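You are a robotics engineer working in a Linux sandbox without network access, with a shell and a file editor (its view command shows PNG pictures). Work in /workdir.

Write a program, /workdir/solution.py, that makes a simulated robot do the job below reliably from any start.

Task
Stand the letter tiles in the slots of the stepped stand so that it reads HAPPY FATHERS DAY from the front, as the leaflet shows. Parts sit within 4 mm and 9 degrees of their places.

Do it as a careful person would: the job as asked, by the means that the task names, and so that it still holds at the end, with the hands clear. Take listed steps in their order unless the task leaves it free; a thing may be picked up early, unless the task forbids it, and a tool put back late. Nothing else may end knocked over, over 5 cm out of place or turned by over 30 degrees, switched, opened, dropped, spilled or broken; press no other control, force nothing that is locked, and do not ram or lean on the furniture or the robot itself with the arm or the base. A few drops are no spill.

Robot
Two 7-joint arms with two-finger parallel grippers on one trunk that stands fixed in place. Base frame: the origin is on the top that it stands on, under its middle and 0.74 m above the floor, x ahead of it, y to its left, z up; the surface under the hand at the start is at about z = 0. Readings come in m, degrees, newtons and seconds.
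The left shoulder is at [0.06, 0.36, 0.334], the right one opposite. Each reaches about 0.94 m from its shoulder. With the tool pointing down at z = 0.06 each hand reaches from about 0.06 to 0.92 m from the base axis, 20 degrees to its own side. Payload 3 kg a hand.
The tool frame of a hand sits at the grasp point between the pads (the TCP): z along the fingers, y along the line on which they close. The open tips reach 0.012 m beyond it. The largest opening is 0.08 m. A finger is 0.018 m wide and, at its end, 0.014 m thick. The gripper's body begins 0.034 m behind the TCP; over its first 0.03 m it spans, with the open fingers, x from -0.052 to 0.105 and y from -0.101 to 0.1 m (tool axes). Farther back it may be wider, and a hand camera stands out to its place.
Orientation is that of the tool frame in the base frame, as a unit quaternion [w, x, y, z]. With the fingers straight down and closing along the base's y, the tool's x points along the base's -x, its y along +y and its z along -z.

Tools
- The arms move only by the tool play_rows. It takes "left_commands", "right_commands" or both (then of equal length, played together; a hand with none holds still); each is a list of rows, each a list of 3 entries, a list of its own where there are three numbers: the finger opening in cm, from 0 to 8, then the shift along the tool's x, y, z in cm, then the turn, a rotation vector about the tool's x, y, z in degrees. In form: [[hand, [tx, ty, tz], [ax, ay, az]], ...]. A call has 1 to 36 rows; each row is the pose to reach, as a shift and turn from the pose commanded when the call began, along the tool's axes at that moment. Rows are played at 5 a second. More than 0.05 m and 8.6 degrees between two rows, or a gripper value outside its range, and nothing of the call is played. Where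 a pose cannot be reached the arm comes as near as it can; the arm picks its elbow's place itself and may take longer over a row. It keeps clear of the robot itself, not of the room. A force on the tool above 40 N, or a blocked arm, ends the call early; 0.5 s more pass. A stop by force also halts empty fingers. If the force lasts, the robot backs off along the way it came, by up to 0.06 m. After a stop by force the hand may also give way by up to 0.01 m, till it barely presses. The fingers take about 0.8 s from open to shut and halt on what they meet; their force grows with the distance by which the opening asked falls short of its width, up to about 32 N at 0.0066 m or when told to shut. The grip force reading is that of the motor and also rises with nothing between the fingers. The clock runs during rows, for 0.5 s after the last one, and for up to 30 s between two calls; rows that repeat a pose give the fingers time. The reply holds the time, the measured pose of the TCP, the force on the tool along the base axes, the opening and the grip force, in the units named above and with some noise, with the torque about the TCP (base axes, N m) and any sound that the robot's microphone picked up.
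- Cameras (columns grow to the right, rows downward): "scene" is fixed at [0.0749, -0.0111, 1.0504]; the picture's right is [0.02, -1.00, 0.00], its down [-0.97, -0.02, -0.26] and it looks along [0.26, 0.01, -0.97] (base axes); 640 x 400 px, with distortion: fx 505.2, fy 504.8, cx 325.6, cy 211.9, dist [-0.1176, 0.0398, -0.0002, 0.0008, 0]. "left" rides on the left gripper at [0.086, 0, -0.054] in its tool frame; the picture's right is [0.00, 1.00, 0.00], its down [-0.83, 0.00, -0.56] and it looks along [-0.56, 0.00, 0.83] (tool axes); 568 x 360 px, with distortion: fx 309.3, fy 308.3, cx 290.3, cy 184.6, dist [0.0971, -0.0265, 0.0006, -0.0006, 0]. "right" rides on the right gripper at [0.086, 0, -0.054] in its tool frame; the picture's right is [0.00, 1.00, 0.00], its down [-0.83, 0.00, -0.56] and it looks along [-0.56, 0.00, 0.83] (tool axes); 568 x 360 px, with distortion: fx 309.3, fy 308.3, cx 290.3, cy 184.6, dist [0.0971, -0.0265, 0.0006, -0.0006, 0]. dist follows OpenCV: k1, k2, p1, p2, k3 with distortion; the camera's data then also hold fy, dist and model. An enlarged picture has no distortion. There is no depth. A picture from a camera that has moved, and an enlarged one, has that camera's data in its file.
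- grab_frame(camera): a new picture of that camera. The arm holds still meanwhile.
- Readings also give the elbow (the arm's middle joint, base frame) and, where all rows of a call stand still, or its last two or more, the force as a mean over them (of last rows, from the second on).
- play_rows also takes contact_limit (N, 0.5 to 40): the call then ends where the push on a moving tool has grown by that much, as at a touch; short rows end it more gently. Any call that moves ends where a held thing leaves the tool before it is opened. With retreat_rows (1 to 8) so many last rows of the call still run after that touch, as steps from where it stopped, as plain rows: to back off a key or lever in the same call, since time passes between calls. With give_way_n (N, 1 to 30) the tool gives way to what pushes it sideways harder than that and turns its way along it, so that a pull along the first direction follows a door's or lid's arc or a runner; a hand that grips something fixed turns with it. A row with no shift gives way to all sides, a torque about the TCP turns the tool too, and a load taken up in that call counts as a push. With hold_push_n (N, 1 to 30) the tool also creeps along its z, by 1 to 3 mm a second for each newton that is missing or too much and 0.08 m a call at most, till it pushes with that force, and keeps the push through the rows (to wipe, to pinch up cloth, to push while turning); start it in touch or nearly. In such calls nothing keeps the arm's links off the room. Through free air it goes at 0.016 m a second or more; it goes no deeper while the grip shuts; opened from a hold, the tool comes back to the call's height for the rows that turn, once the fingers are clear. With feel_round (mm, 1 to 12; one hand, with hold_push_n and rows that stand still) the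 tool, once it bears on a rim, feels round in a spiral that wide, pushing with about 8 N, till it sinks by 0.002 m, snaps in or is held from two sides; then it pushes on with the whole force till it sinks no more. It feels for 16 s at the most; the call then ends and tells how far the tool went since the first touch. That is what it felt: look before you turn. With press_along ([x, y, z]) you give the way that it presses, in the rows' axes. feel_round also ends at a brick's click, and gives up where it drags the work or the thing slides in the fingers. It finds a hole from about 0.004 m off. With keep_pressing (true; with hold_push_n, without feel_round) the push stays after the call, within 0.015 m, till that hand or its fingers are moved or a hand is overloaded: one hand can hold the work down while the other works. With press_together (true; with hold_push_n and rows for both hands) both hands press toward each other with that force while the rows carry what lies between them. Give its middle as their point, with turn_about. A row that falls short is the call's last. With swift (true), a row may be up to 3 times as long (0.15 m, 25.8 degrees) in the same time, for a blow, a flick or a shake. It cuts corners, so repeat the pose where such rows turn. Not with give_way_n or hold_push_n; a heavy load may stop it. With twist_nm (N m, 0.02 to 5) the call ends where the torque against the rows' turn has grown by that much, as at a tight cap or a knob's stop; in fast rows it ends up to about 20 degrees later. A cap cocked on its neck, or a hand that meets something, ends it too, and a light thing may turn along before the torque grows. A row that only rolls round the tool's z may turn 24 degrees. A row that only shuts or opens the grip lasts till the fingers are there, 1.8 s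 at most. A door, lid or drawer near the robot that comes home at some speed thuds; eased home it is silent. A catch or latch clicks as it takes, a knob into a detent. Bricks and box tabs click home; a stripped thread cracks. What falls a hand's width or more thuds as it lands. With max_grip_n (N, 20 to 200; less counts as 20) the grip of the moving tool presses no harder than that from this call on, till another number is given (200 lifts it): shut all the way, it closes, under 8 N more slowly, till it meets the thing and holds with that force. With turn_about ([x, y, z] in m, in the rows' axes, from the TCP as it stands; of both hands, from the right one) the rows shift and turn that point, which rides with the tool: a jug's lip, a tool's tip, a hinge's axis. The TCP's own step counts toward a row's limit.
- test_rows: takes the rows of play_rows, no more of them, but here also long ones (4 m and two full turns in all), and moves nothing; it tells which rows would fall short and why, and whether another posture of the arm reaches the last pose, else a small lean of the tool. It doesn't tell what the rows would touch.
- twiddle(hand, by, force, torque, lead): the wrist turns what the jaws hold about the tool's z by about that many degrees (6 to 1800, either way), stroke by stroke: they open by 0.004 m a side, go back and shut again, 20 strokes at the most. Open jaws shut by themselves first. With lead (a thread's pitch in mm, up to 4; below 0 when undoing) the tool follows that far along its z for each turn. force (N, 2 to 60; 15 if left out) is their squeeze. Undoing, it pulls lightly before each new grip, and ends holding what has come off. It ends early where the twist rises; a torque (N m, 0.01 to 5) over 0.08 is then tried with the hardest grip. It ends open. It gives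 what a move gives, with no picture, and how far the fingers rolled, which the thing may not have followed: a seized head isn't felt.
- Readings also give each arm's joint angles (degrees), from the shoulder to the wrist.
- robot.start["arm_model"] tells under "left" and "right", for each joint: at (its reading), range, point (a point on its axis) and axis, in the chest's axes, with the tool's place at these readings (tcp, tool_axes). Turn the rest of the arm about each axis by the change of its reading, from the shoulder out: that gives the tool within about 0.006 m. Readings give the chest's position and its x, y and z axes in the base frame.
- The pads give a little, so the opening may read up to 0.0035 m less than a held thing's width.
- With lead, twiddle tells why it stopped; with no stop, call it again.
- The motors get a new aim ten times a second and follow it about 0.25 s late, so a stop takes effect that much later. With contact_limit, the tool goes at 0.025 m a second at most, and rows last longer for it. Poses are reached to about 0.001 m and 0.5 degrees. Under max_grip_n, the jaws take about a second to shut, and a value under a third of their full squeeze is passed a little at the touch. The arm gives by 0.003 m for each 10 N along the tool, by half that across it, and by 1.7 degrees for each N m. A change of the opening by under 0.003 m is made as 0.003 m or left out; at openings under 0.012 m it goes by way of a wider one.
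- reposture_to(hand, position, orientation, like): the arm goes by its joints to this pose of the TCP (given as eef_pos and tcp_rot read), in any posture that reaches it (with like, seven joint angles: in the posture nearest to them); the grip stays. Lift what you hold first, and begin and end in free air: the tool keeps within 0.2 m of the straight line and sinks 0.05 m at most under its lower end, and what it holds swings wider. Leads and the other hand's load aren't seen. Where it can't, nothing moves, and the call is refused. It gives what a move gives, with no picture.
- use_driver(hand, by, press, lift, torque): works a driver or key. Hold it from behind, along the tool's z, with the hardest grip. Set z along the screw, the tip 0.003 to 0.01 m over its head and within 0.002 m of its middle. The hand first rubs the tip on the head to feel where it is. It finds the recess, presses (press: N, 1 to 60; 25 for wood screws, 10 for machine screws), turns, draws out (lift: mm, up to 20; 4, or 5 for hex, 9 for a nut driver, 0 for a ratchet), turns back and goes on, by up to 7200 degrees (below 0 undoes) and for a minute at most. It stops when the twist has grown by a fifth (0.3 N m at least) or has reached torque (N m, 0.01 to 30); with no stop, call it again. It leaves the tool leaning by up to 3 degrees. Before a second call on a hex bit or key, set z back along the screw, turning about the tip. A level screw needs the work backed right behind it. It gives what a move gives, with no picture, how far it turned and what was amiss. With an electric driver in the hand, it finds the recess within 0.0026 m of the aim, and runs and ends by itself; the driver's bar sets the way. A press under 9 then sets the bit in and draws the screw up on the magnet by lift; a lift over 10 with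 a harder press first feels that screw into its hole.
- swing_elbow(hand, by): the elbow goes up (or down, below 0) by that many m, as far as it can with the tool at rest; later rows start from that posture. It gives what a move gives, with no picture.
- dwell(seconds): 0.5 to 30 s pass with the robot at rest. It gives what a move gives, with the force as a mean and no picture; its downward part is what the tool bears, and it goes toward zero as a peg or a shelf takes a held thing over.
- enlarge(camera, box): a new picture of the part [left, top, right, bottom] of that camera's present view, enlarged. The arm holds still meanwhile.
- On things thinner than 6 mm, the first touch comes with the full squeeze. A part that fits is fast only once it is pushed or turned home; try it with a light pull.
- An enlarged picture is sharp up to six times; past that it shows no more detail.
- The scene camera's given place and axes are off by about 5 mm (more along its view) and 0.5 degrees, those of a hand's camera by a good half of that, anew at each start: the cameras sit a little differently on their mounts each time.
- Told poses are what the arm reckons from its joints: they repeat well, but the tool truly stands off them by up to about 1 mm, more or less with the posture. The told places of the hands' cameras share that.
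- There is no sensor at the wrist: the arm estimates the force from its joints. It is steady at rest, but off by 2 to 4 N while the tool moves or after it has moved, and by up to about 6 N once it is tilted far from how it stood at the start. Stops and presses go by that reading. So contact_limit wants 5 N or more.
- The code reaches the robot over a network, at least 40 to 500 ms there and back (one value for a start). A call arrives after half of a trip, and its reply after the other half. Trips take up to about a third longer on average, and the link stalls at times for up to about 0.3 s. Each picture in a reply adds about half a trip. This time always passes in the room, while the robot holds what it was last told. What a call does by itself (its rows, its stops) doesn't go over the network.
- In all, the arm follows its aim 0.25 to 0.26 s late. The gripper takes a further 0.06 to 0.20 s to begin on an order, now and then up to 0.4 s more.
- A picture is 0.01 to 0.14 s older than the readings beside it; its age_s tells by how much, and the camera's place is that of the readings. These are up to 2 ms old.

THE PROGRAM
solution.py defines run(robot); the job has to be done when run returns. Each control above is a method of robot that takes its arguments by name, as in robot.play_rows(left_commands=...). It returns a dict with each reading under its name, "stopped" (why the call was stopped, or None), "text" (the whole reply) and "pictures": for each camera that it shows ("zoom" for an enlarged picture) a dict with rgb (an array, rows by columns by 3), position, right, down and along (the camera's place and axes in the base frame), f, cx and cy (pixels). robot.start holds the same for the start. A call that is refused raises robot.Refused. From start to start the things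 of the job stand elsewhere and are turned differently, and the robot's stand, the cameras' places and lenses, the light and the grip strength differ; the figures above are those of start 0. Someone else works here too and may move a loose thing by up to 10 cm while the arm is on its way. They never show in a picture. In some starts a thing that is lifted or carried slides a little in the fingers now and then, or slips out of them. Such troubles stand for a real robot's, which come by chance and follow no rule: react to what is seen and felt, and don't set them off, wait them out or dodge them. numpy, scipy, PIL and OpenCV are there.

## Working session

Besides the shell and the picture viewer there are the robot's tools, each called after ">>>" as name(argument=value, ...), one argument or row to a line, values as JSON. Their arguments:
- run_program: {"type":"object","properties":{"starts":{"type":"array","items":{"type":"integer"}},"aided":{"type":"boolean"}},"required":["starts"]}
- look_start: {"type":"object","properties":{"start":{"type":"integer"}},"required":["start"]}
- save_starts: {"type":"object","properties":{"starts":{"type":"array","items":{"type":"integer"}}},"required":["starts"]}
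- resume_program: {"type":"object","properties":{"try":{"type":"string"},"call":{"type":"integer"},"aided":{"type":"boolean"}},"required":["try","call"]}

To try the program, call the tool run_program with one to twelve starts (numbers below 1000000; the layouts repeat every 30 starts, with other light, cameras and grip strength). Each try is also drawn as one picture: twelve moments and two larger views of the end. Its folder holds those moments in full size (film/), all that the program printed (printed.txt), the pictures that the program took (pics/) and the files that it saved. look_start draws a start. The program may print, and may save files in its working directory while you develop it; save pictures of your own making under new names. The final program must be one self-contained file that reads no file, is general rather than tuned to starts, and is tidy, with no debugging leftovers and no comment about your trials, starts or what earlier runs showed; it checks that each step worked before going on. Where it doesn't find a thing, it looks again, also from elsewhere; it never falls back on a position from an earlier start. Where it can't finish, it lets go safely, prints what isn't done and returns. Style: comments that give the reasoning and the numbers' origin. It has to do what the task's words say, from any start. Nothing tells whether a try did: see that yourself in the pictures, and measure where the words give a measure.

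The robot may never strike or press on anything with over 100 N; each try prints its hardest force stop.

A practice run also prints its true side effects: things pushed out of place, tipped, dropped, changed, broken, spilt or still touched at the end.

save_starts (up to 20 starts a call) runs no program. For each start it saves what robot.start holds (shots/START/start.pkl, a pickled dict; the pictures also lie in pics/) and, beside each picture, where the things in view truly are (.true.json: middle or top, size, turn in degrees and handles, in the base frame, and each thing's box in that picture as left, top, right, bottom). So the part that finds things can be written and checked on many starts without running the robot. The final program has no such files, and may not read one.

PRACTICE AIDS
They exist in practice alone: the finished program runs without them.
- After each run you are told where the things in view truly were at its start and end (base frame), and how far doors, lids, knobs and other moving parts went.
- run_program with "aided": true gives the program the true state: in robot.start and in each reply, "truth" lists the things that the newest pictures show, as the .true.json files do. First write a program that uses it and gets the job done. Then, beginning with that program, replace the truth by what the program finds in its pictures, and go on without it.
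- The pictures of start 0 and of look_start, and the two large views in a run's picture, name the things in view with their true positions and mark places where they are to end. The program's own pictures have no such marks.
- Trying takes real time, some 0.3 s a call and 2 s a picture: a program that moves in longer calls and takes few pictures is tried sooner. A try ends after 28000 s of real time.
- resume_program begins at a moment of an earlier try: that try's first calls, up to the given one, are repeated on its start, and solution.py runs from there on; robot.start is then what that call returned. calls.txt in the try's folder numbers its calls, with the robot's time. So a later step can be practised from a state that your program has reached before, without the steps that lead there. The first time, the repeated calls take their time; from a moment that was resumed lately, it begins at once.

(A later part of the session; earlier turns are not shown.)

```bash
cd /workdir && cat src/40_room.py src/50_tiles.py
```

```text
# ------------------------------------------------------------- finding the stand and the others

# The paints as log(red / green) and log(blue / green); then the table, and wood in light and shade.
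PAINTS = dict(H=(0.88, -0.08), A=(0.16, -0.95), P=(-0.3, 0.47), Y=(-0.55, -0.48), F=(0.33, 0.53),
              T=(0.66, -0.6), E=(-0.7, 0.02), R=(0.54, 0.2))
GROUNDS = ((0.0, 0.0), (0.19, -0.27), (0.3, -0.42), (0.42, -0.55))


def painted(view, letter):
    """From 0 to 1, how much nearer each pixel is to that letter's paint than to other hues."""
    near = [np.exp(-((view.hue - np.float32(hue)) ** 2).sum(2) / 0.04) + 1e-30
            for hue in (PAINTS[letter], *PAINTS.values(), *GROUNDS)]
    return near[0] / sum(near[1:])


def seated(slots):
    return Boxes([seat(slot) for slot in slots], [TILE] * len(slots))


def stand_edges(empty):
    """The rims of the empty slots and the edges of the steps."""
    edges, (x, y) = [], SLOT
    for slot, s in itertools.product(empty, (-1, 1)):
        rim = mouth(slot) - UP * CHAMFER
        edges += edge(rim + (-x, s * y, 0), rim + (x, s * y, 0), 7, (0, s, 0))
        edges += edge(rim + (s * x, -0.6 * y, 0), rim + (s * x, 0.6 * y, 0), 3, (s, 0, 0))
    for y, top in zip(STEP_Y, STEP_TOP):
        front = y - STEP[1]
        edges += edge((-STEP[0], front, top), (STEP[0], front, top), 20)
        for x in (-STEP[0], STEP[0]):
            edges += edge((x, front, top), (x, y + STEP[1] / 2, top), 6)
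    back = STEP_Y[0] + STEP[1]
    return np.array(edges + edge((-STEP[0], back, STEP_TOP[0]), (STEP[0], back, STEP_TOP[0]), 20))


def fit_stand(view, guess, doubt, others, filled):
    """The stand's pose near a guess, the share of its edges that agree, and their traces."""
    edges = stand_edges([slot for slot in SLOTS if slot not in filled])

    def outline(eye):       # a slot's wall that squarely faces the eye may be as bright as the step
        way = eye - edges[:, :3]
        return edges[-(way * edges[:, 6:]).sum(1) < 1.5 * way[:, 2]]

    def solids(frame):      # lowered under the slots' rims, which they would hide otherwise
        return STAND_BOXES.moved(raised(frame, -CHAMFER)) + seated(filled).moved(frame) + others

    return fit([view], outline, guess, doubt, solids)


def wood(view):
    """+1 where the picture has the hue of the stand and the racks, -1 elsewhere."""
    red, green, blue = np.moveaxis(view.tones, 2, 0)
    warmth = red - blue
    return 2 * ramp(warmth, 0.15, 0.3) * ramp(abs(red - green - 0.42 * warmth), 0.2, 0.12) - 1


def levelled(frame):
    return pose(turn("z", yaw_of(frame[:3, 0])), frame[:3, 3] * [1, 1, 0])


def level_poses(xs, ys, yaws, z=0.0):
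    places = grid(xs, ys, yaws)
    return pose(turn("z", places[:, 2]), np.c_[places[:, :2], np.full(len(places), z)])


def find_stand(view, filled, others, near=None):
    """The stand is where three steps of wood have dark marks at the empty slots and paint over
    the filled ones: anywhere before the robot, or within a centimetre or so of a guess."""
    free = view.valid * np.isinf(view.depth(others + view.hand))
    is_wood = blur(wood(view), 1.5) * free
    width = int(0.016 * view.focal[0] / view.eye[2]) * 2 + 1
    dark = cv2.morphologyEx(view.tones[..., 0], cv2.MORPH_BLACKHAT, np.ones((width, width)))
    dark = blur(ramp(dark, 0.05, 0.4) * (is_wood > -0.5) * free, 1.0)
    tops = np.concatenate([grid(np.linspace(-0.14, 0.14, 8), [y - 0.018, y + 0.008], [top])
                           for y, top in zip(STEP_Y, STEP_TOP)])
    ends = grid((-0.012, 0.012), [0], [0])
    marks = [(dark, mouth(slot) + ends - UP * CHAMFER) for slot in SLOTS if slot not in filled]
    marks += [(blur(painted(view, letter_of(slot)) * free, 1.5), mouth(slot) + ends + UP * 0.03)
              for slot in filled if letter_of(slot) in PAINTS]

    def score(frames):
        return view.at(is_wood - dark, apply(frames, tops)).mean(1) + np.mean(
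            [view.at(image, apply(frames, points)) for image, points in marks], (0, 2))

    if near is None:
        seeds = level_poses(np.arange(0.1, 0.6, 0.008), np.arange(-0.32, 0.32, 0.008),
                            np.arange(0, 360, 6))
    else:
        seeds = np.repeat(levelled(near)[None], 8, 0)
    return climb(score, seeds, level_doubt(0.006, 3), keep=60)[0]


def find_racks(view, stand):
    """The two boards: rectangles of wood, with none round them, apart from the stand."""
    known = STAND_BOXES.moved(stand) + view.hand
    racks = Boxes()
    inside = grid(np.linspace(-0.97, 0.97, 9), np.linspace(-0.97, 0.97, 9), [1.0])
    rim = inside[abs(inside[:, :2]).max(1) > 0.9] * [1.07, 1.07, 1]
    for _ in range(2):
        is_wood = blur(wood(view) * view.valid * np.isinf(view.depth(known + racks)), 1.5)

        def score(frames):
            return (view.at(is_wood, apply(frames, inside * RACK)).mean(1)
                    - 0.5 * view.at(is_wood, apply(frames, rim * RACK)).mean(1))

        seeds = level_poses(np.arange(0.15, 0.6, 0.02), np.arange(-0.5, 0.5, 0.02),
                            np.arange(0, 180, 15), RACK[2])
        frame, value = climb(score, seeds, level_doubt(0.01, 5), keep=10, rounds=20)
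        if value > 0.5:
            racks += Boxes(frame, RACK)
    return racks


def busy(view):
    """From 0 on smooth surfaces and soft shadows to 1 at print and edges."""
    light = view.tones.mean(2)
    return ramp(abs(blur(light, 0.7) - blur(light, 2.5)), 0.025, 0.06)


def find_leaflet(views, known):
    """The leaflet is a leaning sheet full of print, with a white margin that is brighter than
    the table beside it. None if its edges aren't found."""
    half, height, lean = SHEET
    outline = np.array(edge((-1.2 * half, 0, 0), (1.2 * half, 0, 0), 30, (0, 0, 1))
                       + edge((-half, 0, 0), (-half, 0, 0.6 * height), 12, (1, 0, 0))
                       + edge((half, 0, 0), (half, 0, 0.6 * height), 12, (-1, 0, 0)))
    printed = grid(np.linspace(-0.19, 0.19, 12), [0], np.linspace(0.02, 0.2, 5))
    maps = []
    for view in views:
        free = view.valid * cv2.erode(np.isinf(view.depth(known + view.hand)) * 1.0, np.ones((7, 7)))
        maps.append((view, np.dstack([view.tones.mean(2), free]),
                     cv2.morphologyEx(busy(view), cv2.MORPH_CLOSE, np.ones((25, 25))) * free))

    def score(frames):
        total = 0
        for view, light, is_print in maps:
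            paper, table = (view.at(light, apply(frames, outline[:, :3] + way * outline[:, 6:]))
                            for way in (0.004, -0.005))
            step = np.clip((paper - table)[..., 0], -0.1, 0.25) * (paper[..., 1] * table[..., 1] > 0.99)
            total += 4 * step.mean(1) + view.at(is_print, apply(frames, printed)).mean(1)
        return total

    seeds = level_poses(np.arange(0.35, 0.7, 0.007), np.arange(-0.3, 0.3, 0.014),
                        np.arange(-130, -45, 4)) @ pose(turn("x", -lean))
    rough, _ = climb(score, seeds, level_doubt(0.008, 3), rounds=20)
    frame, share, _ = fit(views, lambda eye: outline, rough, level_doubt(0.005, 2),
                          lambda frame: known, reaches=(0.004, 0.003))
    sheet = Boxes.spanning((-half, half, 0, 0.004, 0, height))
    return sheet.moved(frame) if share > 0.4 else None


def bare_spots(view, known, across):
    """Places on the table, between two values of y, with nothing but smooth grey within 2 cm."""
    grey = (np.ptp(view.tones, axis=2) < 0.25) & (busy(view) < 0.5) & np.isinf(view.depth(known))
    spots = grid(np.arange(0.16, 0.6, 0.02), np.arange(*across, 0.02), [0.0])
    round_about = grid(*[np.linspace(-0.02, 0.02, 7)] * 2, [0.0])
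    return spots[view.at(grey * view.valid, spots[:, None] + round_about).mean(1) > 0.98]

# ------------------------------------------------------------------------------ finding the tiles

DARK_INK = "AD"
FLIPS = pose(np.array([np.diag(d) for d in ((1, 1, 1), (-1, -1, 1), (-1, 1, -1), (1, -1, -1))]))
RESTING = pose(np.array([np.eye(3), turn("x", 180), turn("y", 90), turn("y", -90),
                         turn("x", 90), turn("x", -90)]))


def face_points(axis, counts):
    """The middles of a grid of patches on the tile's face across that axis, on its + side."""
    return grid(*[[1.0] if k == axis else (np.arange(n) + 0.5) / n * 2 - 1
                  for k, n in enumerate(counts)]) * TILE


FACES = [face_points(axis, (8, 2, 10)) for axis in range(3)]
# The tile's edges are rounded, so that they show 0.25 mm inside its box.
TILE_EDGES = np.array([
    point for k in range(3) for corner in CORNERS[CORNERS[:, k] > 0] * (TILE - 0.00025)
    for point in edge(corner, corner * (1 - 2 * np.eye(3)[k]), 3 if k == 1 else 10)])
INK_POINTS = grid(np.arange(0.018, -0.009, -0.002), [-TILE[1]],
                  np.arange(-0.012, 0.013, 0.002))[:, ::-1]


def showing(eyes):
    """Which of the tile's edge points each eye sees. An edge between two faces is left out where
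    one of them is seen at a grazing angle, as it would be mistaken for the outline next to it."""
    facing = ((eyes[:, None] - TILE_EDGES[:, :3]) * np.sign(TILE_EDGES[:, :3])
              / np.linalg.norm(eyes, axis=1)[:, None, None])
    facing = facing[:, TILE_EDGES[:, 3:6] == 0].reshape(len(eyes), -1, 2)
    return (facing.max(2) > 0) & ((facing.min(2) < 0) | (facing.min(2) > 0.25))


def tile_outline(eye):
    return TILE_EDGES[showing(eye[None])[0]]


@functools.cache
def glyph(letter):
    """How bright the letter makes a tile's face at the INK_POINTS. It is drawn in plain strokes
    at a pixel a millimetre: 20 mm high, 18 mm wide, and 5 mm above the face's middle."""
    page = np.zeros((200, 200), np.uint8)
    cv2.putText(page, letter, (30, 160), cv2.FONT_HERSHEY_SIMPLEX, 5, 255, 22)
    x, y, width, height = cv2.boundingRect(page)
    ink = cv2.resize(page[y:y + height, x:x + width], (18, 20), interpolation=cv2.INTER_AREA)
    face = blur(np.pad(ink, ((7, 17), (7, 7))) * (-1.0 if letter in DARK_INK else 1.0), 1.2)
    return sample(face, INK_POINTS[:, ::2] * (1000, -1000) + (15.5, 21.5))


def likeness(light, seen, letter):
    """How well the brightness at the INK_POINTS that are seen shows the letter, as a correlation:
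    0.65 or more for the right one, 0.4 at most for one that is upside down."""
    weights = seen / (seen.sum(-1, keepdims=True) + 1e-9)
    light, ink = (a - (a * weights).sum(-1, keepdims=True) for a in (light, glyph(letter)))
    spread = [np.sqrt((a * a * weights).sum(-1)) + 1e-9 for a in (light, ink)]
    # A letter makes the logarithm of the brightness vary by 0.15 or more; shading makes far less.
    return (light * ink * weights).sum(-1) / spread[0] / spread[1] * ramp(spread[0], 0.05, 0.1)


def read_face(view, frame, letter, solids):
    """The likeness of a tile's front at this pose to the letter; None if the view misses it."""
    points, way = apply(frame, INK_POINTS), view.eye - frame[:3, 3]
    seen, ink = view.sees(points, solids), glyph(letter)
    if -way @ frame[:3, 1] < 0.25 * np.linalg.norm(way) or ink[seen].sum() / ink.sum() < 0.8:
        return None
    return likeness(view.at(view.tones.mean(2), points), seen, letter)


class Evidence:
    """What one view says about where a tile of one letter is. Its image tells for each pixel
    how much it looks like the tile's paint, from -1 to 1."""

    def __init__(self, view, letter, room, distance):
        self.view, self.letter, self.light = view, letter, view.tones.mean(2)
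        self.millimetre = 0.001 * view.focal[0] / distance
        self.depth = np.minimum(view.depth(room.solids() + TABLE), 10)
        paint = self.paint(letter, room).astype(np.float32)
        stroke = cv2.getStructuringElement(cv2.MORPH_ELLIPSE, (int(3 * self.millimetre) * 2 + 1,) * 2)
        paint = cv2.morphologyEx(paint, cv2.MORPH_CLOSE, stroke)     # paints the letter over
        # Tiles that are known already, and the fingers, speak neither for nor against a pose;
        # nor do the leaflet's paper and the letters of the others for a white tile.
        known = view.hand + room.tile_boxes(letter)
        if letter == "D":
            known += room.leaflet + room.tile_boxes()
        self.image = blur((2 * paint - 1) * view.valid * np.isinf(view.depth(known)), 0.7)
        self.depth = np.minimum(self.depth, view.depth(view.hand) + 0.003)

    def paint(self, letter, room):
        if letter in PAINTS:
            return painted(self.view, letter)
        # Black and white have no hue. They stand out by brightness from what is round them,
        # and black reflects under a third of what the brighter parts of a picture do.
        tint, level = np.linalg.norm(self.view.hue, axis=2), self.view.tones.max(2)
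        light = level - cv2.medianBlur((level * 40).astype(np.uint8), 151) / 40
        if letter == "S":
            return ramp(tint, 0.36, 0.24) * np.maximum(
                ramp(light, -0.45, -0.7), ramp(level - np.percentile(level, 90), -1.0, -1.3))
        # Wood throws half its tint on a white face. On the table, the shaded side of a white
        # tile is as grey as the table, so grey counts as undecided there.
        on_wood = cv2.erode(np.isfinite(self.view.depth(room.woodwork())) * 1.0, np.ones((5, 5)))
        wood_tint = np.median(tint[on_wood > 0]) if on_wood.sum() > 5000 else 0.33
        return (ramp(tint / wood_tint, 0.8, 0.55) * ramp(light, -0.65, -0.45)
                * (0.45 + 0.55 * np.maximum(on_wood, ramp(light, 0.08, 0.18))))

    def spots(self):
        """The evidence without specks, and without areas far larger than a tile. Smeared over
        35 mm, a tile's own evidence comes to 0.2 at most."""
        large = blur(np.maximum(self.image, 0), 35 * self.millimetre)
        return np.minimum(blur(self.image, 1.5 * self.millimetre), ramp(large, 0.4, 0.25))

    def at(self, points, image):
        """An image's values at points, and whether these are in open view."""
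        pixels = self.view.project(points)
        depth = (points - self.view.eye) @ self.view.frame[:3, 2]
        seen = ramp(sample(self.depth, pixels) - depth, -0.003, -0.001)
        return sample(image, pixels), seen

    def cover(self, frames):
        """The evidence summed over the outline of a tile at each pose, and the area of that."""
        eye = apply(inverse(frames), self.view.eye[None])[:, 0]
        total, area = 0, 0
        for axis, face in enumerate(FACES):
            points = face * np.where(np.arange(3) == axis, np.sign(eye), 1)[:, None]
            patch = (4 * TILE.prod() / TILE[axis] / len(face)
                     * np.maximum(abs(eye[:, axis]) - TILE[axis], 0) / np.linalg.norm(eye, axis=1))
            value, seen = self.at(apply(frames, points), self.image)
            total, area = total + patch * (value * seen).sum(1), area + patch * seen.sum(1)
        return total, area

    def score(self, frames):
        """Paint, edges and letter, each scaled to about 1 for a tile in full view. Paint draws
        a pose in from afar; the others place the black and the white tile on grounds like them."""
        eyes = apply(inverse(frames), self.view.eye[None])[:, 0]
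        points = apply(frames, TILE_EDGES[:, :3])
        along = (self.view.project(apply(frames, TILE_EDGES[:, :3] + 0.002 * TILE_EDGES[:, 3:6]))
                 - self.view.project(points)) @ (1, 1j)
        lines, seen = self.at(points, self.view.lines)
        agree = -(lines @ (1, -1j) * along ** 2).real / (abs(along) + 1e-9)
        edges = (agree * seen * showing(eyes)).sum(1) / (100 * self.millimetre)
        light, seen = self.at(apply(frames, INK_POINTS), self.light)
        facing = ramp(-eyes[:, 1] / np.linalg.norm(eyes, axis=1), 0.1, 0.3)
        letter = likeness(light, seen, self.letter) * seen.mean(1) * facing
        return self.cover(frames)[0] / 0.001 + edges + letter


def match_tile(evidence, seeds, doubt, room, prior=None):
    """Fit a tile roughly to the evidence and then finely to the edges. Gives its pose and a grade: the share of
    its edges that are found, lessened where its inside has the wrong colour."""
    def score(frames):
        return sum(e.score(frames) for e in evidence)

    def solids(frame):
        return room.solids() + TABLE

    views = [e.view for e in evidence]
    rough, _ = climb(score, seeds, doubt, keep=min(len(seeds), 24))
    frame, share, _ = fit(views, tile_outline, rough, doubt, solids, (0.002, 0.001, 0.001), prior)
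    total, area = np.sum([e.cover(frame[None]) for e in evidence], 0)[:, 0]
    return frame, share * ramp(total / max(area, 2e-4), -0.3, 0.2)


def search_tiles(views, letter, count, room, cells, liking=1.0, least=0.5, in_rack=False):
    """Up to `count` tiles of that letter that aren't known yet. The cells of space that have
    the tile's colour in the views that see them are tried in turn, the best liked first."""
    evidence = [Evidence(view, letter, room, view.eye[2]) for view in views]
    value, seen = np.stack([e.at(cells, e.spots()) for e in evidence], 1)
    votes = np.maximum((value * seen).sum(0) / (seen.sum(0) + 1), 0) * liking
    rng, found = np.random.default_rng(0), []
    for _ in range(count + 4):
        place = cells[votes.argmax()]
        if votes.max() < 0.03 or sum(grade > 0.75 for _, grade in found) == count:
            break
        near = sorted(evidence, key=lambda e: np.linalg.norm(e.view.eye - place))
        near = [e for e in near if e.view.at(e.view.valid, place[None])[0] > 0.5][:3]
        places = place + rng.normal(size=(3000, 3)) * 0.009
        spins = turn("z", rng.uniform(0, 180, len(places)))
        if in_rack:
            seeds = pose(spins, places * [1, 1, 0] + UP * (RACK_FLOOR + TILE[2]))
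        else:
            seeds = room.laid_down(pose(spins, places) @ RESTING[rng.integers(6, size=len(places))])
        frame, grade = match_tile(near, seeds, level_doubt(0.003, 10), room)
        if not in_rack:
            # It may also lean on something. That is believed only if it fits clearly better.
            seeds = pose(Rotation.random(len(places), random_state=0).as_matrix(), places)
            leaning = match_tile(near, np.r_[frame[None], seeds], free_doubt(0.004, 12), room)
            if leaning[1] > grade + 0.1:
                frame, grade = leaning
        votes[np.linalg.norm((cells - place) * [1, 1, 0.5], axis=1) < 0.015] = 0
        if grade > least and all(difference(frame, other)[0] > 0.02 for other, _ in found):
            found.append((frame, grade))
            votes[Boxes(frame, TILE).distance(cells) < 0.012] = 0
    return sorted(found, key=lambda f: -f[1])[:count]
```

```bash
cd /workdir && cat src/55_scene.py src/60_arm.py
```

```text
# ------------------------------------------------------------------------------- what is known


class Tile:
    def __init__(self, letter, frame):
        self.letter = letter
        self.frame = frame          # where it was last seen or held
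        self.resting = True         # whether it is known to rest there now
        self.read = False           # whether its letter has told which way round it is
        self.handled = False        # whether it has left its rack
        self.searches = 0           # how often it has been looked for in vain
        self.slot = None            # set once it is seen to be home

    def orient(self, views, solids):
        """Of the four ways round that look alike in outline, take the one that the letter
        shows. If the supposed front is blank, the letter must be on the other face."""
        marks = np.array([[read_face(view, self.frame @ flip, self.letter, solids)
                           for view in views] for flip in FLIPS], float)
        marks = np.where(np.isnan(marks), -np.inf, marks).max(1)
        if marks.max() > 0.5:
            self.frame, self.read = self.frame @ FLIPS[marks.argmax()], True
        elif not self.read and -np.inf < marks[0] and marks[[0, 2]].max() < 0.25:
            self.frame = self.frame @ FLIPS[1]

    def put(self, frame):
        """Note a pose from its outline, taking it to have turned as little as may be."""
        self.frame = min(frame @ FLIPS, key=lambda other: difference(other, self.frame)[1])


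class Room:
    """The things on the table."""

    def __init__(self):
        self.stand, self.racks, self.leaflet = None, Boxes(), Boxes()
        self.tiles, self.spots = [], np.zeros((0, 3))
        # Until the table has been seen, all of it is taken to be as high as the leaflet.
        self.unseen = Boxes.spanning((0.3, 0.9, -0.9, 0.9, 0, 0.27))

    def filled(self):
        return [tile.slot for tile in self.tiles if tile.slot]

    def move_stand(self, stand):
        self.stand = stand
        for tile in self.tiles:
            if tile.slot:
                tile.frame = stand @ seat(tile.slot)

    def slot_at(self, tile):
        """The slot for its letter in which a tile sits, if any. It may lean by 8 degrees there."""
        for slot in SLOTS:
            far, angle = difference(tile.frame, self.stand @ seat(slot))
            if letter_of(slot) == tile.letter and far < 0.003 and angle < 9:
                return slot
        return None

    def woodwork(self):
        return self.racks + (Boxes() if self.stand is None else STAND_BOXES.moved(self.stand))

    def tile_boxes(self, letter=None):
        frames = [tile.frame for tile in self.tiles if tile.resting and letter in (None, tile.letter)]
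        return Boxes(frames, [TILE] * len(frames))

    def solids(self):
        return self.woodwork() + self.leaflet + self.tile_boxes()

    def obstacles(self):
        return self.solids() + self.unseen + TABLE + ROBOT

    @contextlib.contextmanager
    def without(self, tile):
        """For a while, a tile is not in its own way."""
        resting, tile.resting = tile.resting, False
        try:
            yield
        finally:
            tile.resting = resting

    def laid_down(self, frames):
        """Level poses, each brought to rest on what is under its middle. Of those that stand
        on end over woodwork, every other one is taken to be in a slot."""
        frames, wood = frames.copy(), self.woodwork()
        floor, depth = np.zeros(len(frames)), np.zeros(len(frames))
        for frame, half in zip(wood.frames, wood.halves):
            over = Boxes(frame, half).distance(frames[:, :3, 3] * [1, 1, 0]) < 0.001
            floor[over] = 2 * half[2]
            depth[over] = min(SLOT_DEPTH, 2 * half[2] - RACK_FLOOR)
        sunk = (abs(frames[:, 2, 2]) > 0.9) & (np.arange(len(frames)) % 2 == 0)
        frames[:, 2, 3] = floor - sunk * depth + abs(frames[:, 2, :3]) @ TILE
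        return frames

# ------------------------------------------------------------------------------------- the arms

SIDES = ("left", "right")
SHOULDER = np.array([0.06, 0.36, 0.334])        # the left one
UPPER_ARM, FOREARM = 0.3266, 0.3928             # these four lengths follow from the arm model
WRIST_OFFSET, WRIST_BEHIND = 0.088, 0.207
CAMERA_AT, CAMERA_SLANT = np.array([0.086, 0.0, -0.054]), 34.0
TRAVEL = 0.125                                  # 14 mm over the tiles of the top step
HIGH = 0.40                                     # clear over the leaflets
READY = np.array([0.38, 0.06, HIGH])            # where the left hand starts its moves
PARK = np.array([0.28, 0.74, HIGH])             # and its place out of the other's way
PALM = Boxes.spanning(
    (-0.025, 0.025, -0.101, 0.101, -0.055, -0.033), (-0.032, 0.032, -0.103, 0.103, -0.105, -0.055),
    (-0.052, -0.028, -0.018, 0.018, -0.081, -0.044), (0.025, 0.085, -0.015, 0.015, -0.092, -0.062),
    (-0.05, 0.05, -0.05, 0.05, -0.16, -0.1), (-0.065, 0.065, -0.065, 0.065, -0.27, -0.16),
) + Boxes(pose(turn("y", -CAMERA_SLANT), (0.093, 0, -0.065)), (0.013, 0.014, 0.013))
# The robot keeps its hands this far from the columns of its arms (octagons here) and its mast.
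ROBOT = Boxes([pose(turn("z", angle), (SHOULDER[0], side * SHOULDER[1], 0.2))
               for angle in (0, 45, 90, 135) for side in (-1, 1)],
              [(0.115, 0.0476, 0.2)] * 8) + Boxes.spanning((-0.1, 0.06, -0.06, 0.06, 0, 1.0))


class Mishap(Exception):
    """A step didn't work. The message tells what was seen or felt."""


def fingers(narrow, wide):
    """The space that the fingers take while they move between two openings."""
    parts = ((0.009, 0.014, -0.006, 0.012), (0.0095, 0.02, -0.015, -0.006),
             (0.011, 0.027, -0.034, -0.015))        # half width, thickness, from z, to z
    return Boxes.spanning(*[(-x, x, side * narrow / 2, side * (wide / 2 + thick), z0, z1)
                            for x, thick, z0, z1 in parts for side in (-1, 1)])


def shoulder(side):
    return SHOULDER * [1, 1 if side == "left" else -1, 1]


def posture(side, tools):
    """Joints 4 to 7 (degrees) for tool poses, with the elbow up, as the arm likes to hold it.
    Each angle of joint 7 gives the wrist a place and so the forearm a direction; the right
    one is that at which the forearm is square to the axis of joint 6."""
    angles = np.arange(-225, 135, 4.0)
    x, y, z, at = np.moveaxis(tools[:, None, :3].astype(np.float32), 3, 0)
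    cos, sin = (f(np.radians(angles))[:, None].astype(np.float32) for f in (np.cos, np.sin))
    offset = -cos * x - np.sign(shoulder(side)[1]) * sin * y
    wrist = at - WRIST_BEHIND * z - WRIST_OFFSET * offset - shoulder(side)
    far, flat = np.linalg.norm(wrist, axis=2), np.linalg.norm(wrist[..., :2], axis=2)
    out = wrist * [1, 1, 0] / flat[..., None]

    def corner(a, b, opposite):
        return np.arccos(np.clip((a * a + b * b - opposite * opposite) / (2 * a * b), -1, 1))

    # The elbow's crank sets the forearm's axis 12.1 degrees off the line from elbow to wrist,
    # and makes joint 4 read 26.7 degrees when the arm is stretched.
    slope = np.arctan2(wrist[..., 2], flat) - corner(FOREARM, far, UPPER_ARM) - np.radians(12.1)
    forearm = out * np.cos(slope)[..., None] + UP * np.sin(slope)[..., None]
    axis = np.cross(offset, z)
    skew = (forearm * axis).sum(2)
    joints = np.degrees([np.radians(206.7) - corner(UPPER_ARM, FOREARM, far),
                         np.arccos(np.clip((axis * np.cross(UP, out)).sum(2), -1, 1)),
                         np.arctan2((forearm * offset).sum(2), (forearm * z).sum(2)),
                         np.radians(angles) + 0 * far])
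    best = np.where(skew * np.roll(skew, -1, 1) <= 0, joints[1], np.inf).argmin(1)
    return joints[:, np.arange(len(tools)), best]


def strain(side, tools):
    """0 for poses that the arm reaches with ease, more near its limits, inf beyond them. Past
    about 160 degrees at joint 4 the arm comes close to itself and swings its elbow aside."""
    parts = [posture(side, tools[i:i + 2000]) for i in range(0, len(tools), 2000)]
    q4, q5, q6, q7 = np.concatenate(parts, 1) if parts else np.zeros((4, 0))
    within = (45 < q4) & (q4 < 166) & (q5 < 100) & (-22 < q6) & (q6 < 165) & (-198 < q7) & (q7 < 108)
    return np.where(within, ramp(q4, 152, 166) + 0.3 * ramp(q4, 70, 45) + 0.5 * ramp(q5, 50, 100)
                    + 0.3 * ramp(q6, 5, -22) + 0.3 * ramp(abs(q7 + 45), 135, 153), np.inf)


def line(start, goal, step=0.045, degrees=7.5):
    """Poses along the straight way, the start left out."""
    far, angle = difference(start, goal)
    count = int(max(far / step, angle / degrees)) + 1
    share = np.arange(1, count + 1)[:, None] / count
    return start @ nudge(share * step_of(inverse(start) @ goal))


def sweep(side, start, goal, step=0.045, degrees=7.5):
    """Like line, but the hand spins the way round that keeps joint 7 within its range. The
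    orientation is split into a yaw and a lean, and each goes evenly from end to end."""
    ends = []
    for tool, q7 in zip((start, goal), posture(side, np.array([start, goal]))[3]):
        axis = np.cross(-UP, tool[:3, 2])
        lean = axis / np.sinc(np.arccos(np.clip(-tool[2, 2], -1, 1)) / np.pi)
        ahead = -Rotation.from_rotvec(-lean).apply(tool[:3, 0])
        out = tool[:3, 3] - shoulder(side)
        near = np.arctan2(out[1], out[0]) + np.sign(shoulder(side)[1]) * np.radians(q7)
        yaw = near + (np.arctan2(ahead[1], ahead[0]) - near + np.pi) % (2 * np.pi) - np.pi
        ends.append(np.r_[tool[:3, 3], lean, yaw])
    change = ends[1] - ends[0]
    count = int(max(np.linalg.norm(change[:3]) / step,
                    np.degrees(np.linalg.norm(change[3:6]) + abs(change[6])) / degrees)) + 1
    way = ends[0] + np.arange(1, count + 1)[:, None] / count * change
    return nudge(way[:, :6]) @ pose(pointing_down(np.degrees(way[:, 6])))


class Arm:
    def __init__(self, robot, side):
        self.robot, self.side, self.camera = robot, side, Camera()
        self.note(robot.start)
        self.aim, self.opening = self.tool, 0.08    # what was last commanded
        self.grip = None                            # the width of the tile that is held
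        self.load = Boxes()                         # that tile, in the tool's axes
        self.parked = False

    def note(self, reply):
        w, x, y, z = reply[f"{self.side}_tcp_rot"]
        self.tool = pose(Rotation.from_quat([x, y, z, w]).as_matrix(), reply[f"{self.side}_eef_pos"])
        self.width = reply[f"{self.side}_grip_width"]
        self.twist = abs(reply[f"{self.side}_joint angles"][2])      # 0 with the elbow up

    def photo(self):
        picture = self.robot.grab_frame(camera=self.side)["pictures"][self.side]
        # A millimetre wider than they are, as the camera's place is only that well known.
        shape = fingers(self.width - 0.001, self.width + 0.002).moved(self.tool)
        return View(picture, self.camera, shape)

    def rows(self, path):
        rows, turned = [], np.zeros(3)
        for step in (step_of(inverse(self.aim) @ tool) for tool in path):
            # Past half a turn, the rotation vector goes on growing instead of jumping round.
            longer = step[3:] * (1 - 2 * np.pi / max(np.linalg.norm(step[3:]), 1e-9))
            turned = min(step[3:], longer, key=lambda vector: np.linalg.norm(vector - turned))
            rows.append([100 * self.opening, (100 * step[:3]).tolist(), np.degrees(turned).tolist()])
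        return {f"{self.side}_commands": rows}

    def reaches(self, path):
        return "fall short" not in self.robot.test_rows(**self.rows(path[:36]))["text"]

    def holds(self):
        """The pads give by up to 3.5 mm."""
        return self.grip is not None and -0.0045 < self.width - self.grip < 0.0015

    def arrive(self, reply, goal):
        """Take in the reply to a move; whether the hand got to its goal."""
        self.note(reply)
        far, angle = difference(self.tool, goal)
        arrived = not reply["stopped"] and far < 0.003 and angle < 2
        # Rows count from the commanded pose, which isn't told. Each arrival scatters by
        # 0.3 mm about it, so half of a miss is put down to a wrong idea of that pose.
        self.aim = goal @ nudge(step_of(inverse(goal) @ self.tool) / 2) if arrived else self.tool
        if self.grip and ("left the tool" in (reply["stopped"] or "") or not self.holds()):
            self.grip = None
            raise Mishap("the tile left the fingers")
        return arrived

    def play(self, path, **options):
        """Follow the poses; False if that ended early. A call turns by 150 degrees at most."""
        parts = [path[first:first + 20] for first in range(0, len(path), 20)]
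        return all(self.arrive(self.robot.play_rows(**self.rows(part), **options), part[-1])
                   for part in parts)

    def feel(self, *goals, limit=7):
        """Go straight to the poses, ready to stop at a touch. The force reading is off by up to
        4 N in motion, so the limit can't be much lower. At 11 mm a second even the bare palm
        meets wood softly."""
        path = [line(a, b, 0.0022, 2) for a, b in zip((self.aim,) + goals, goals)]
        return self.play(np.concatenate(path), contact_limit=limit)

    def set_fingers(self, opening):
        self.opening = opening
        self.play(np.array([self.aim] * 2))

    def shape(self):
        return PALM + fingers(self.width, max(self.width, self.opening)) + self.load

    def lifted(self, tool, shape, extra=0.0):
        """The pose straight above, at which the lowest point is at the height for travel."""
        return raised(tool, max(0, TRAVEL + extra - shape.moved(tool).corners()[:, 2].min()))

    def way(self, start, goal, obstacles, shape):
        """Ways up, across and down that keep clear of the obstacles, as their four corners.
        Nothing on the table overhangs, so the space above a clear pose is clear."""
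        for extra in (0, 0.03, 0.08, 0.16, HIGH - TRAVEL):
            up, over = (self.lifted(tool, shape, extra) for tool in (start, goal))
            if shape.gap(sweep(self.side, up, over, 0.02), obstacles).min() > 0.008:
                yield start, up, over, goal

    def path(self, corners, *pace):
        start, up, over, goal = corners
        legs = (line(start, up, *pace), sweep(self.side, up, over, *pace), line(over, goal, *pace))
        ends = zip(corners, corners[1:])
        return np.concatenate([leg for leg, (a, b) in zip(legs, ends) if not np.allclose(a, b)]
                              or [goal[None]])

    def route(self, start, goal, obstacles, shape, before=()):
        """The first way that the robot agrees to go (after the poses `before`), or None."""
        for corners in self.way(start, goal, obstacles, shape):
            if self.reaches(list(before) + list(self.path(corners, 0.15, 45))):
                return corners
        return None

    def go(self, goal, obstacles):
        """Travel to a pose in free air; False, with nothing moved, if there is no way."""
        corners = self.route(self.aim, goal, obstacles, self.shape())
        if corners is None:
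            return False
        if not self.play(self.path(corners)):
            raise Mishap("the arm stopped on its way")
        return True

    def unwind(self, place):
        """Straight moves let the elbow drift, till the arm is caught between its joints' ends.
        This rises high and goes by the joints to READY or PARK, with the elbow up again."""
        mirror = np.sign(shoulder(self.side))
        goal = pose(pointing_down(0), place * mirror)
        if self.aim[2, 3] < HIGH - 0.02:
            up = self.lifted(self.aim, self.shape())
            # An arm that is stretched far out can only rise while it draws in.
            tops = [raised(up, HIGH - up[2, 3]) for _ in range(3)]
            for top, share in zip(tops, (0, 0.3, 0.7)):
                top[:2, 3] += share * (READY * mirror - top[:3, 3])[:2]
            paths = [np.r_[line(self.aim, up), line(up, top)] for top in tops]
            self.play(next(filter(self.reaches, paths), paths[0]))
        if self.tool[2, 3] < HIGH - 0.07:       # on its way by the joints the tool may sink 5 cm
            raise Mishap(f"the {self.side} arm has no way out")
        q4, _, q6, q7 = posture(self.side, goal[None])[:, 0]
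        x, y, z, w = Rotation.from_matrix(goal[:3, :3]).as_quat()
        self.arrive(self.robot.reposture_to(
            hand=self.side, position=goal[:3, 3].tolist(), orientation=[w, x, y, z],
            like=np.array([-yaw_of(place - SHOULDER), -20, 0, q4, 0, q6, q7]).tolist()), goal)
        self.parked = place is PARK
```

```bash
cd /workdir && cat src/70_plan.py
```

```text
# ------------------------------------------------------------------------ choosing grips and moves

PLAY = 0.010            # the fingers open this much wider than the tile, to take it and to let go
# How far above its seat a tile may be let go. Between two neighbours there is no room for the
# fingers, so the tile is held by its top 7.5 mm, set 2.5 mm into the slot and left to sink home.
LET_GO = np.array([0.001, 0.003, 0.005, 0.0065, 0.0075, 0.0085, 0.009])


def all_grips():
    """Tool poses in the tile's axes, with the widths gripped and costs: little contact costs
    more, and so does a grip in which the camera can't see the tile's letter."""
    pad = grid(np.linspace(-0.0085, 0.0085, 18), [0], np.linspace(-0.0055, 0.0115, 18))
    tips = np.array([[-0.009, 0, 0.012], [0.009, 0, 0.012]])
    grips = []
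    for closing, entry, across in itertools.permutations(range(3)):
        # A tile that lies flat leaves the fingertips 1.2 mm over the table.
        depths = (0.0068,) if entry == 1 else (0.0075, 0.014)
        shifts = (0,) if across == 1 else np.array([-1, 0, 1]) * (TILE[across] - 0.008)
        for side, hand, lean, depth, shift in itertools.product(
                (-1, 1), (-1, 1), (0, -10, 10, -20, 20, -30, 30, -45, 45, -60, 60), depths, shifts):
            y, z = np.eye(3)[closing] * hand, -np.eye(3)[entry] * side
            rot = np.c_[np.cross(y, z), y, z] @ turn("y", lean)
            at = z * (depth - TILE[entry] - (tips @ rot.T @ z).max())
            points = pad @ rot.T + at
            sunk = points[abs(points[:, entry]) < TILE[entry]]
            slide = np.eye(3)[across] * (shift - sunk[:, across].mean())
            area = (abs(sunk + slide) < TILE)[:, [entry, across]].all(1).sum()      # square mm
            blind = -(rot @ CAMERA_AT + at)[1] < 0.03
            grips.append((pose(rot, at + slide), 2 * TILE[closing],
                          25 / area + 0.2 * blind + 0.4 * (closing == 1)))
    return [np.array(column) for column in zip(*grips)]


GRIPS, GRIP_WIDTHS, GRIP_COSTS = all_grips()


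def hand_costs(tools, widths, obstacles, least=0.0005):
    """For each tool pose, and the left and the right arm, what speaks against opening and
    closing the fingers there; inf where the hand has no room or the arm can't reach."""
    lean = np.degrees(np.arccos(np.clip(-tools[:, 2, 2], -1, 1)))
    gap = np.full(len(tools), -1.0)
    for width in np.unique(widths):
        some = np.nonzero((widths == width) & (lean < 62))[0]
        shape = PALM + fingers(width, width + PLAY)
        some = some[shape.gap(tools[some], TABLE, least) >= least]
        gap[some] = shape.gap(tools[some], obstacles, 0.006)
    costs, fits = np.full((len(tools), 2), np.inf), gap >= least
    costs[fits] = np.stack([strain(side, tools[fits]) for side in SIDES], 1)
    return costs + (0.5 * (lean / 45) ** 2 + 0.3 * ramp(gap, 0.006, 0.001)
                    + 2 * ramp(gap, 0.0008, -0.001))[:, None]


def slot_costs(home, grips, widths, obstacles, least=0.0005):
    """For each grip and arm, the cost of putting a tile at its home pose, and where to let go."""
    tools = (raised(home, LET_GO)[:, None] @ grips).reshape(-1, 4, 4)
    costs = hand_costs(tools, np.tile(widths, len(LET_GO)), obstacles, least)
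    costs = costs.reshape(len(LET_GO), -1, 2) + 0.6 * (LET_GO / LET_GO[-1])[:, None, None] ** 2
    return costs.min(0), LET_GO[costs.argmin(0)]


class Planner:
    """Ranks the moves that bring a tile to a slot. A move takes the tile with one grip and puts
    it into the slot or on the table; each costs 1 and what speaks against its two ends."""

    def __init__(self, room, slot):
        self.obstacles, self.spots = room.obstacles(), room.spots
        self.seat = room.stand @ seat(slot)
        self.into_slot = slot_costs(self.seat, GRIPS, GRIP_WIDTHS, self.obstacles)[0]

    def table_costs(self, places, grips, widths):
        tools = (places[:, None] @ grips).reshape(-1, 4, 4)
        costs = hand_costs(tools, np.tile(widths, len(places)), self.obstacles)
        return costs.reshape(len(places), len(grips), 2)

    def table(self):
        """Ways to rest a tile on the roomiest spots of the table, and the cost from each of them
        to the slot. That is worked back from the slot, for up to four more moves."""
        free = Boxes(*[a[self.obstacles.frames[:, 2, 3] > 0]
                       for a in (self.obstacles.frames, self.obstacles.halves)]).distance(self.spots)
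        merit = np.where(free > 0.03, np.minimum(free, 0.1) + 0.3 * np.minimum(self.spots[:, 0], 0.3), 0)
        places = [np.zeros((0, 4, 4))]
        while len(places) <= 8 and merit.max(initial=0) > 0:
            spot = self.spots[merit.argmax()]
            merit[np.linalg.norm(self.spots - spot, axis=1) < 0.07] = 0
            places.append((level_poses(spot[:1], spot[1:2], np.arange(0, 360, 30))[:, None]
                           @ RESTING).reshape(-1, 4, 4))
        places = np.concatenate(places)
        places[:, 2, 3] = abs(places[:, 2, :3]) @ TILE
        there = self.table_costs(places, GRIPS, GRIP_WIDTHS)
        holding, onward = self.into_slot, np.full(len(places), np.inf)
        for _ in range(4):
            # The higher a tile stands, the sooner it topples.
            onward = 1 + 10 * places[:, 2, 3] + (there + holding + GRIP_COSTS[:, None]).min((1, 2))
            by_table = (there + onward[:, None, None]).min(0, initial=np.inf)
            holding = np.minimum(self.into_slot, by_table)
        return places, there, onward

    def taking(self, frame):
        """The cost of taking a tile at that pose with each grip and arm. The open fingers come
        down straight, so they have to miss the tile on that way."""
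        costs = hand_costs(frame @ GRIPS, GRIP_WIDTHS, self.obstacles) + GRIP_COSTS[:, None]
        for width, height in itertools.product(np.unique(GRIP_WIDTHS), (0.01, 0.02, 0.035)):
            some = np.nonzero((GRIP_WIDTHS == width) & np.isfinite(costs).any(1))[0]
            shape = PALM + fingers(width + PLAY, width + PLAY)
            costs[some[shape.gap(raised(frame @ GRIPS[some], height), Boxes(frame, TILE)) < 0.001]] = np.inf
        return 1 + costs

    def moves(self, frame, by_table):
        """(cost, arm, grip's number, pose to put the tile in, whether that is the slot)."""
        taking = self.taking(frame)
        found = [(cost, side, grip, self.seat, True)
                 for (grip, side), cost in np.ndenumerate(taking + self.into_slot) if cost < np.inf]
        if by_table:
            places, there, onward = self.table
            costs = taking + there + onward[:, None, None]
            for place, grip, side in zip(*np.unravel_index(np.argsort(costs, None)[:300], costs.shape)):
                if costs[place, grip, side] < np.inf:
                    found.append((costs[place, grip, side], side, grip, places[place], False))
        return sorted(found, key=lambda move: move[0])

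    def table_places(self, side, grip, width):
        """The best places on the table for a tile that is held already."""
        places, _, onward = self.table
        costs = self.table_costs(places, grip[None], np.array([width]))[:, 0, side]
        order = np.argsort(costs + np.minimum(onward, 20))
        return places[order[np.isfinite(costs[order])]]
```

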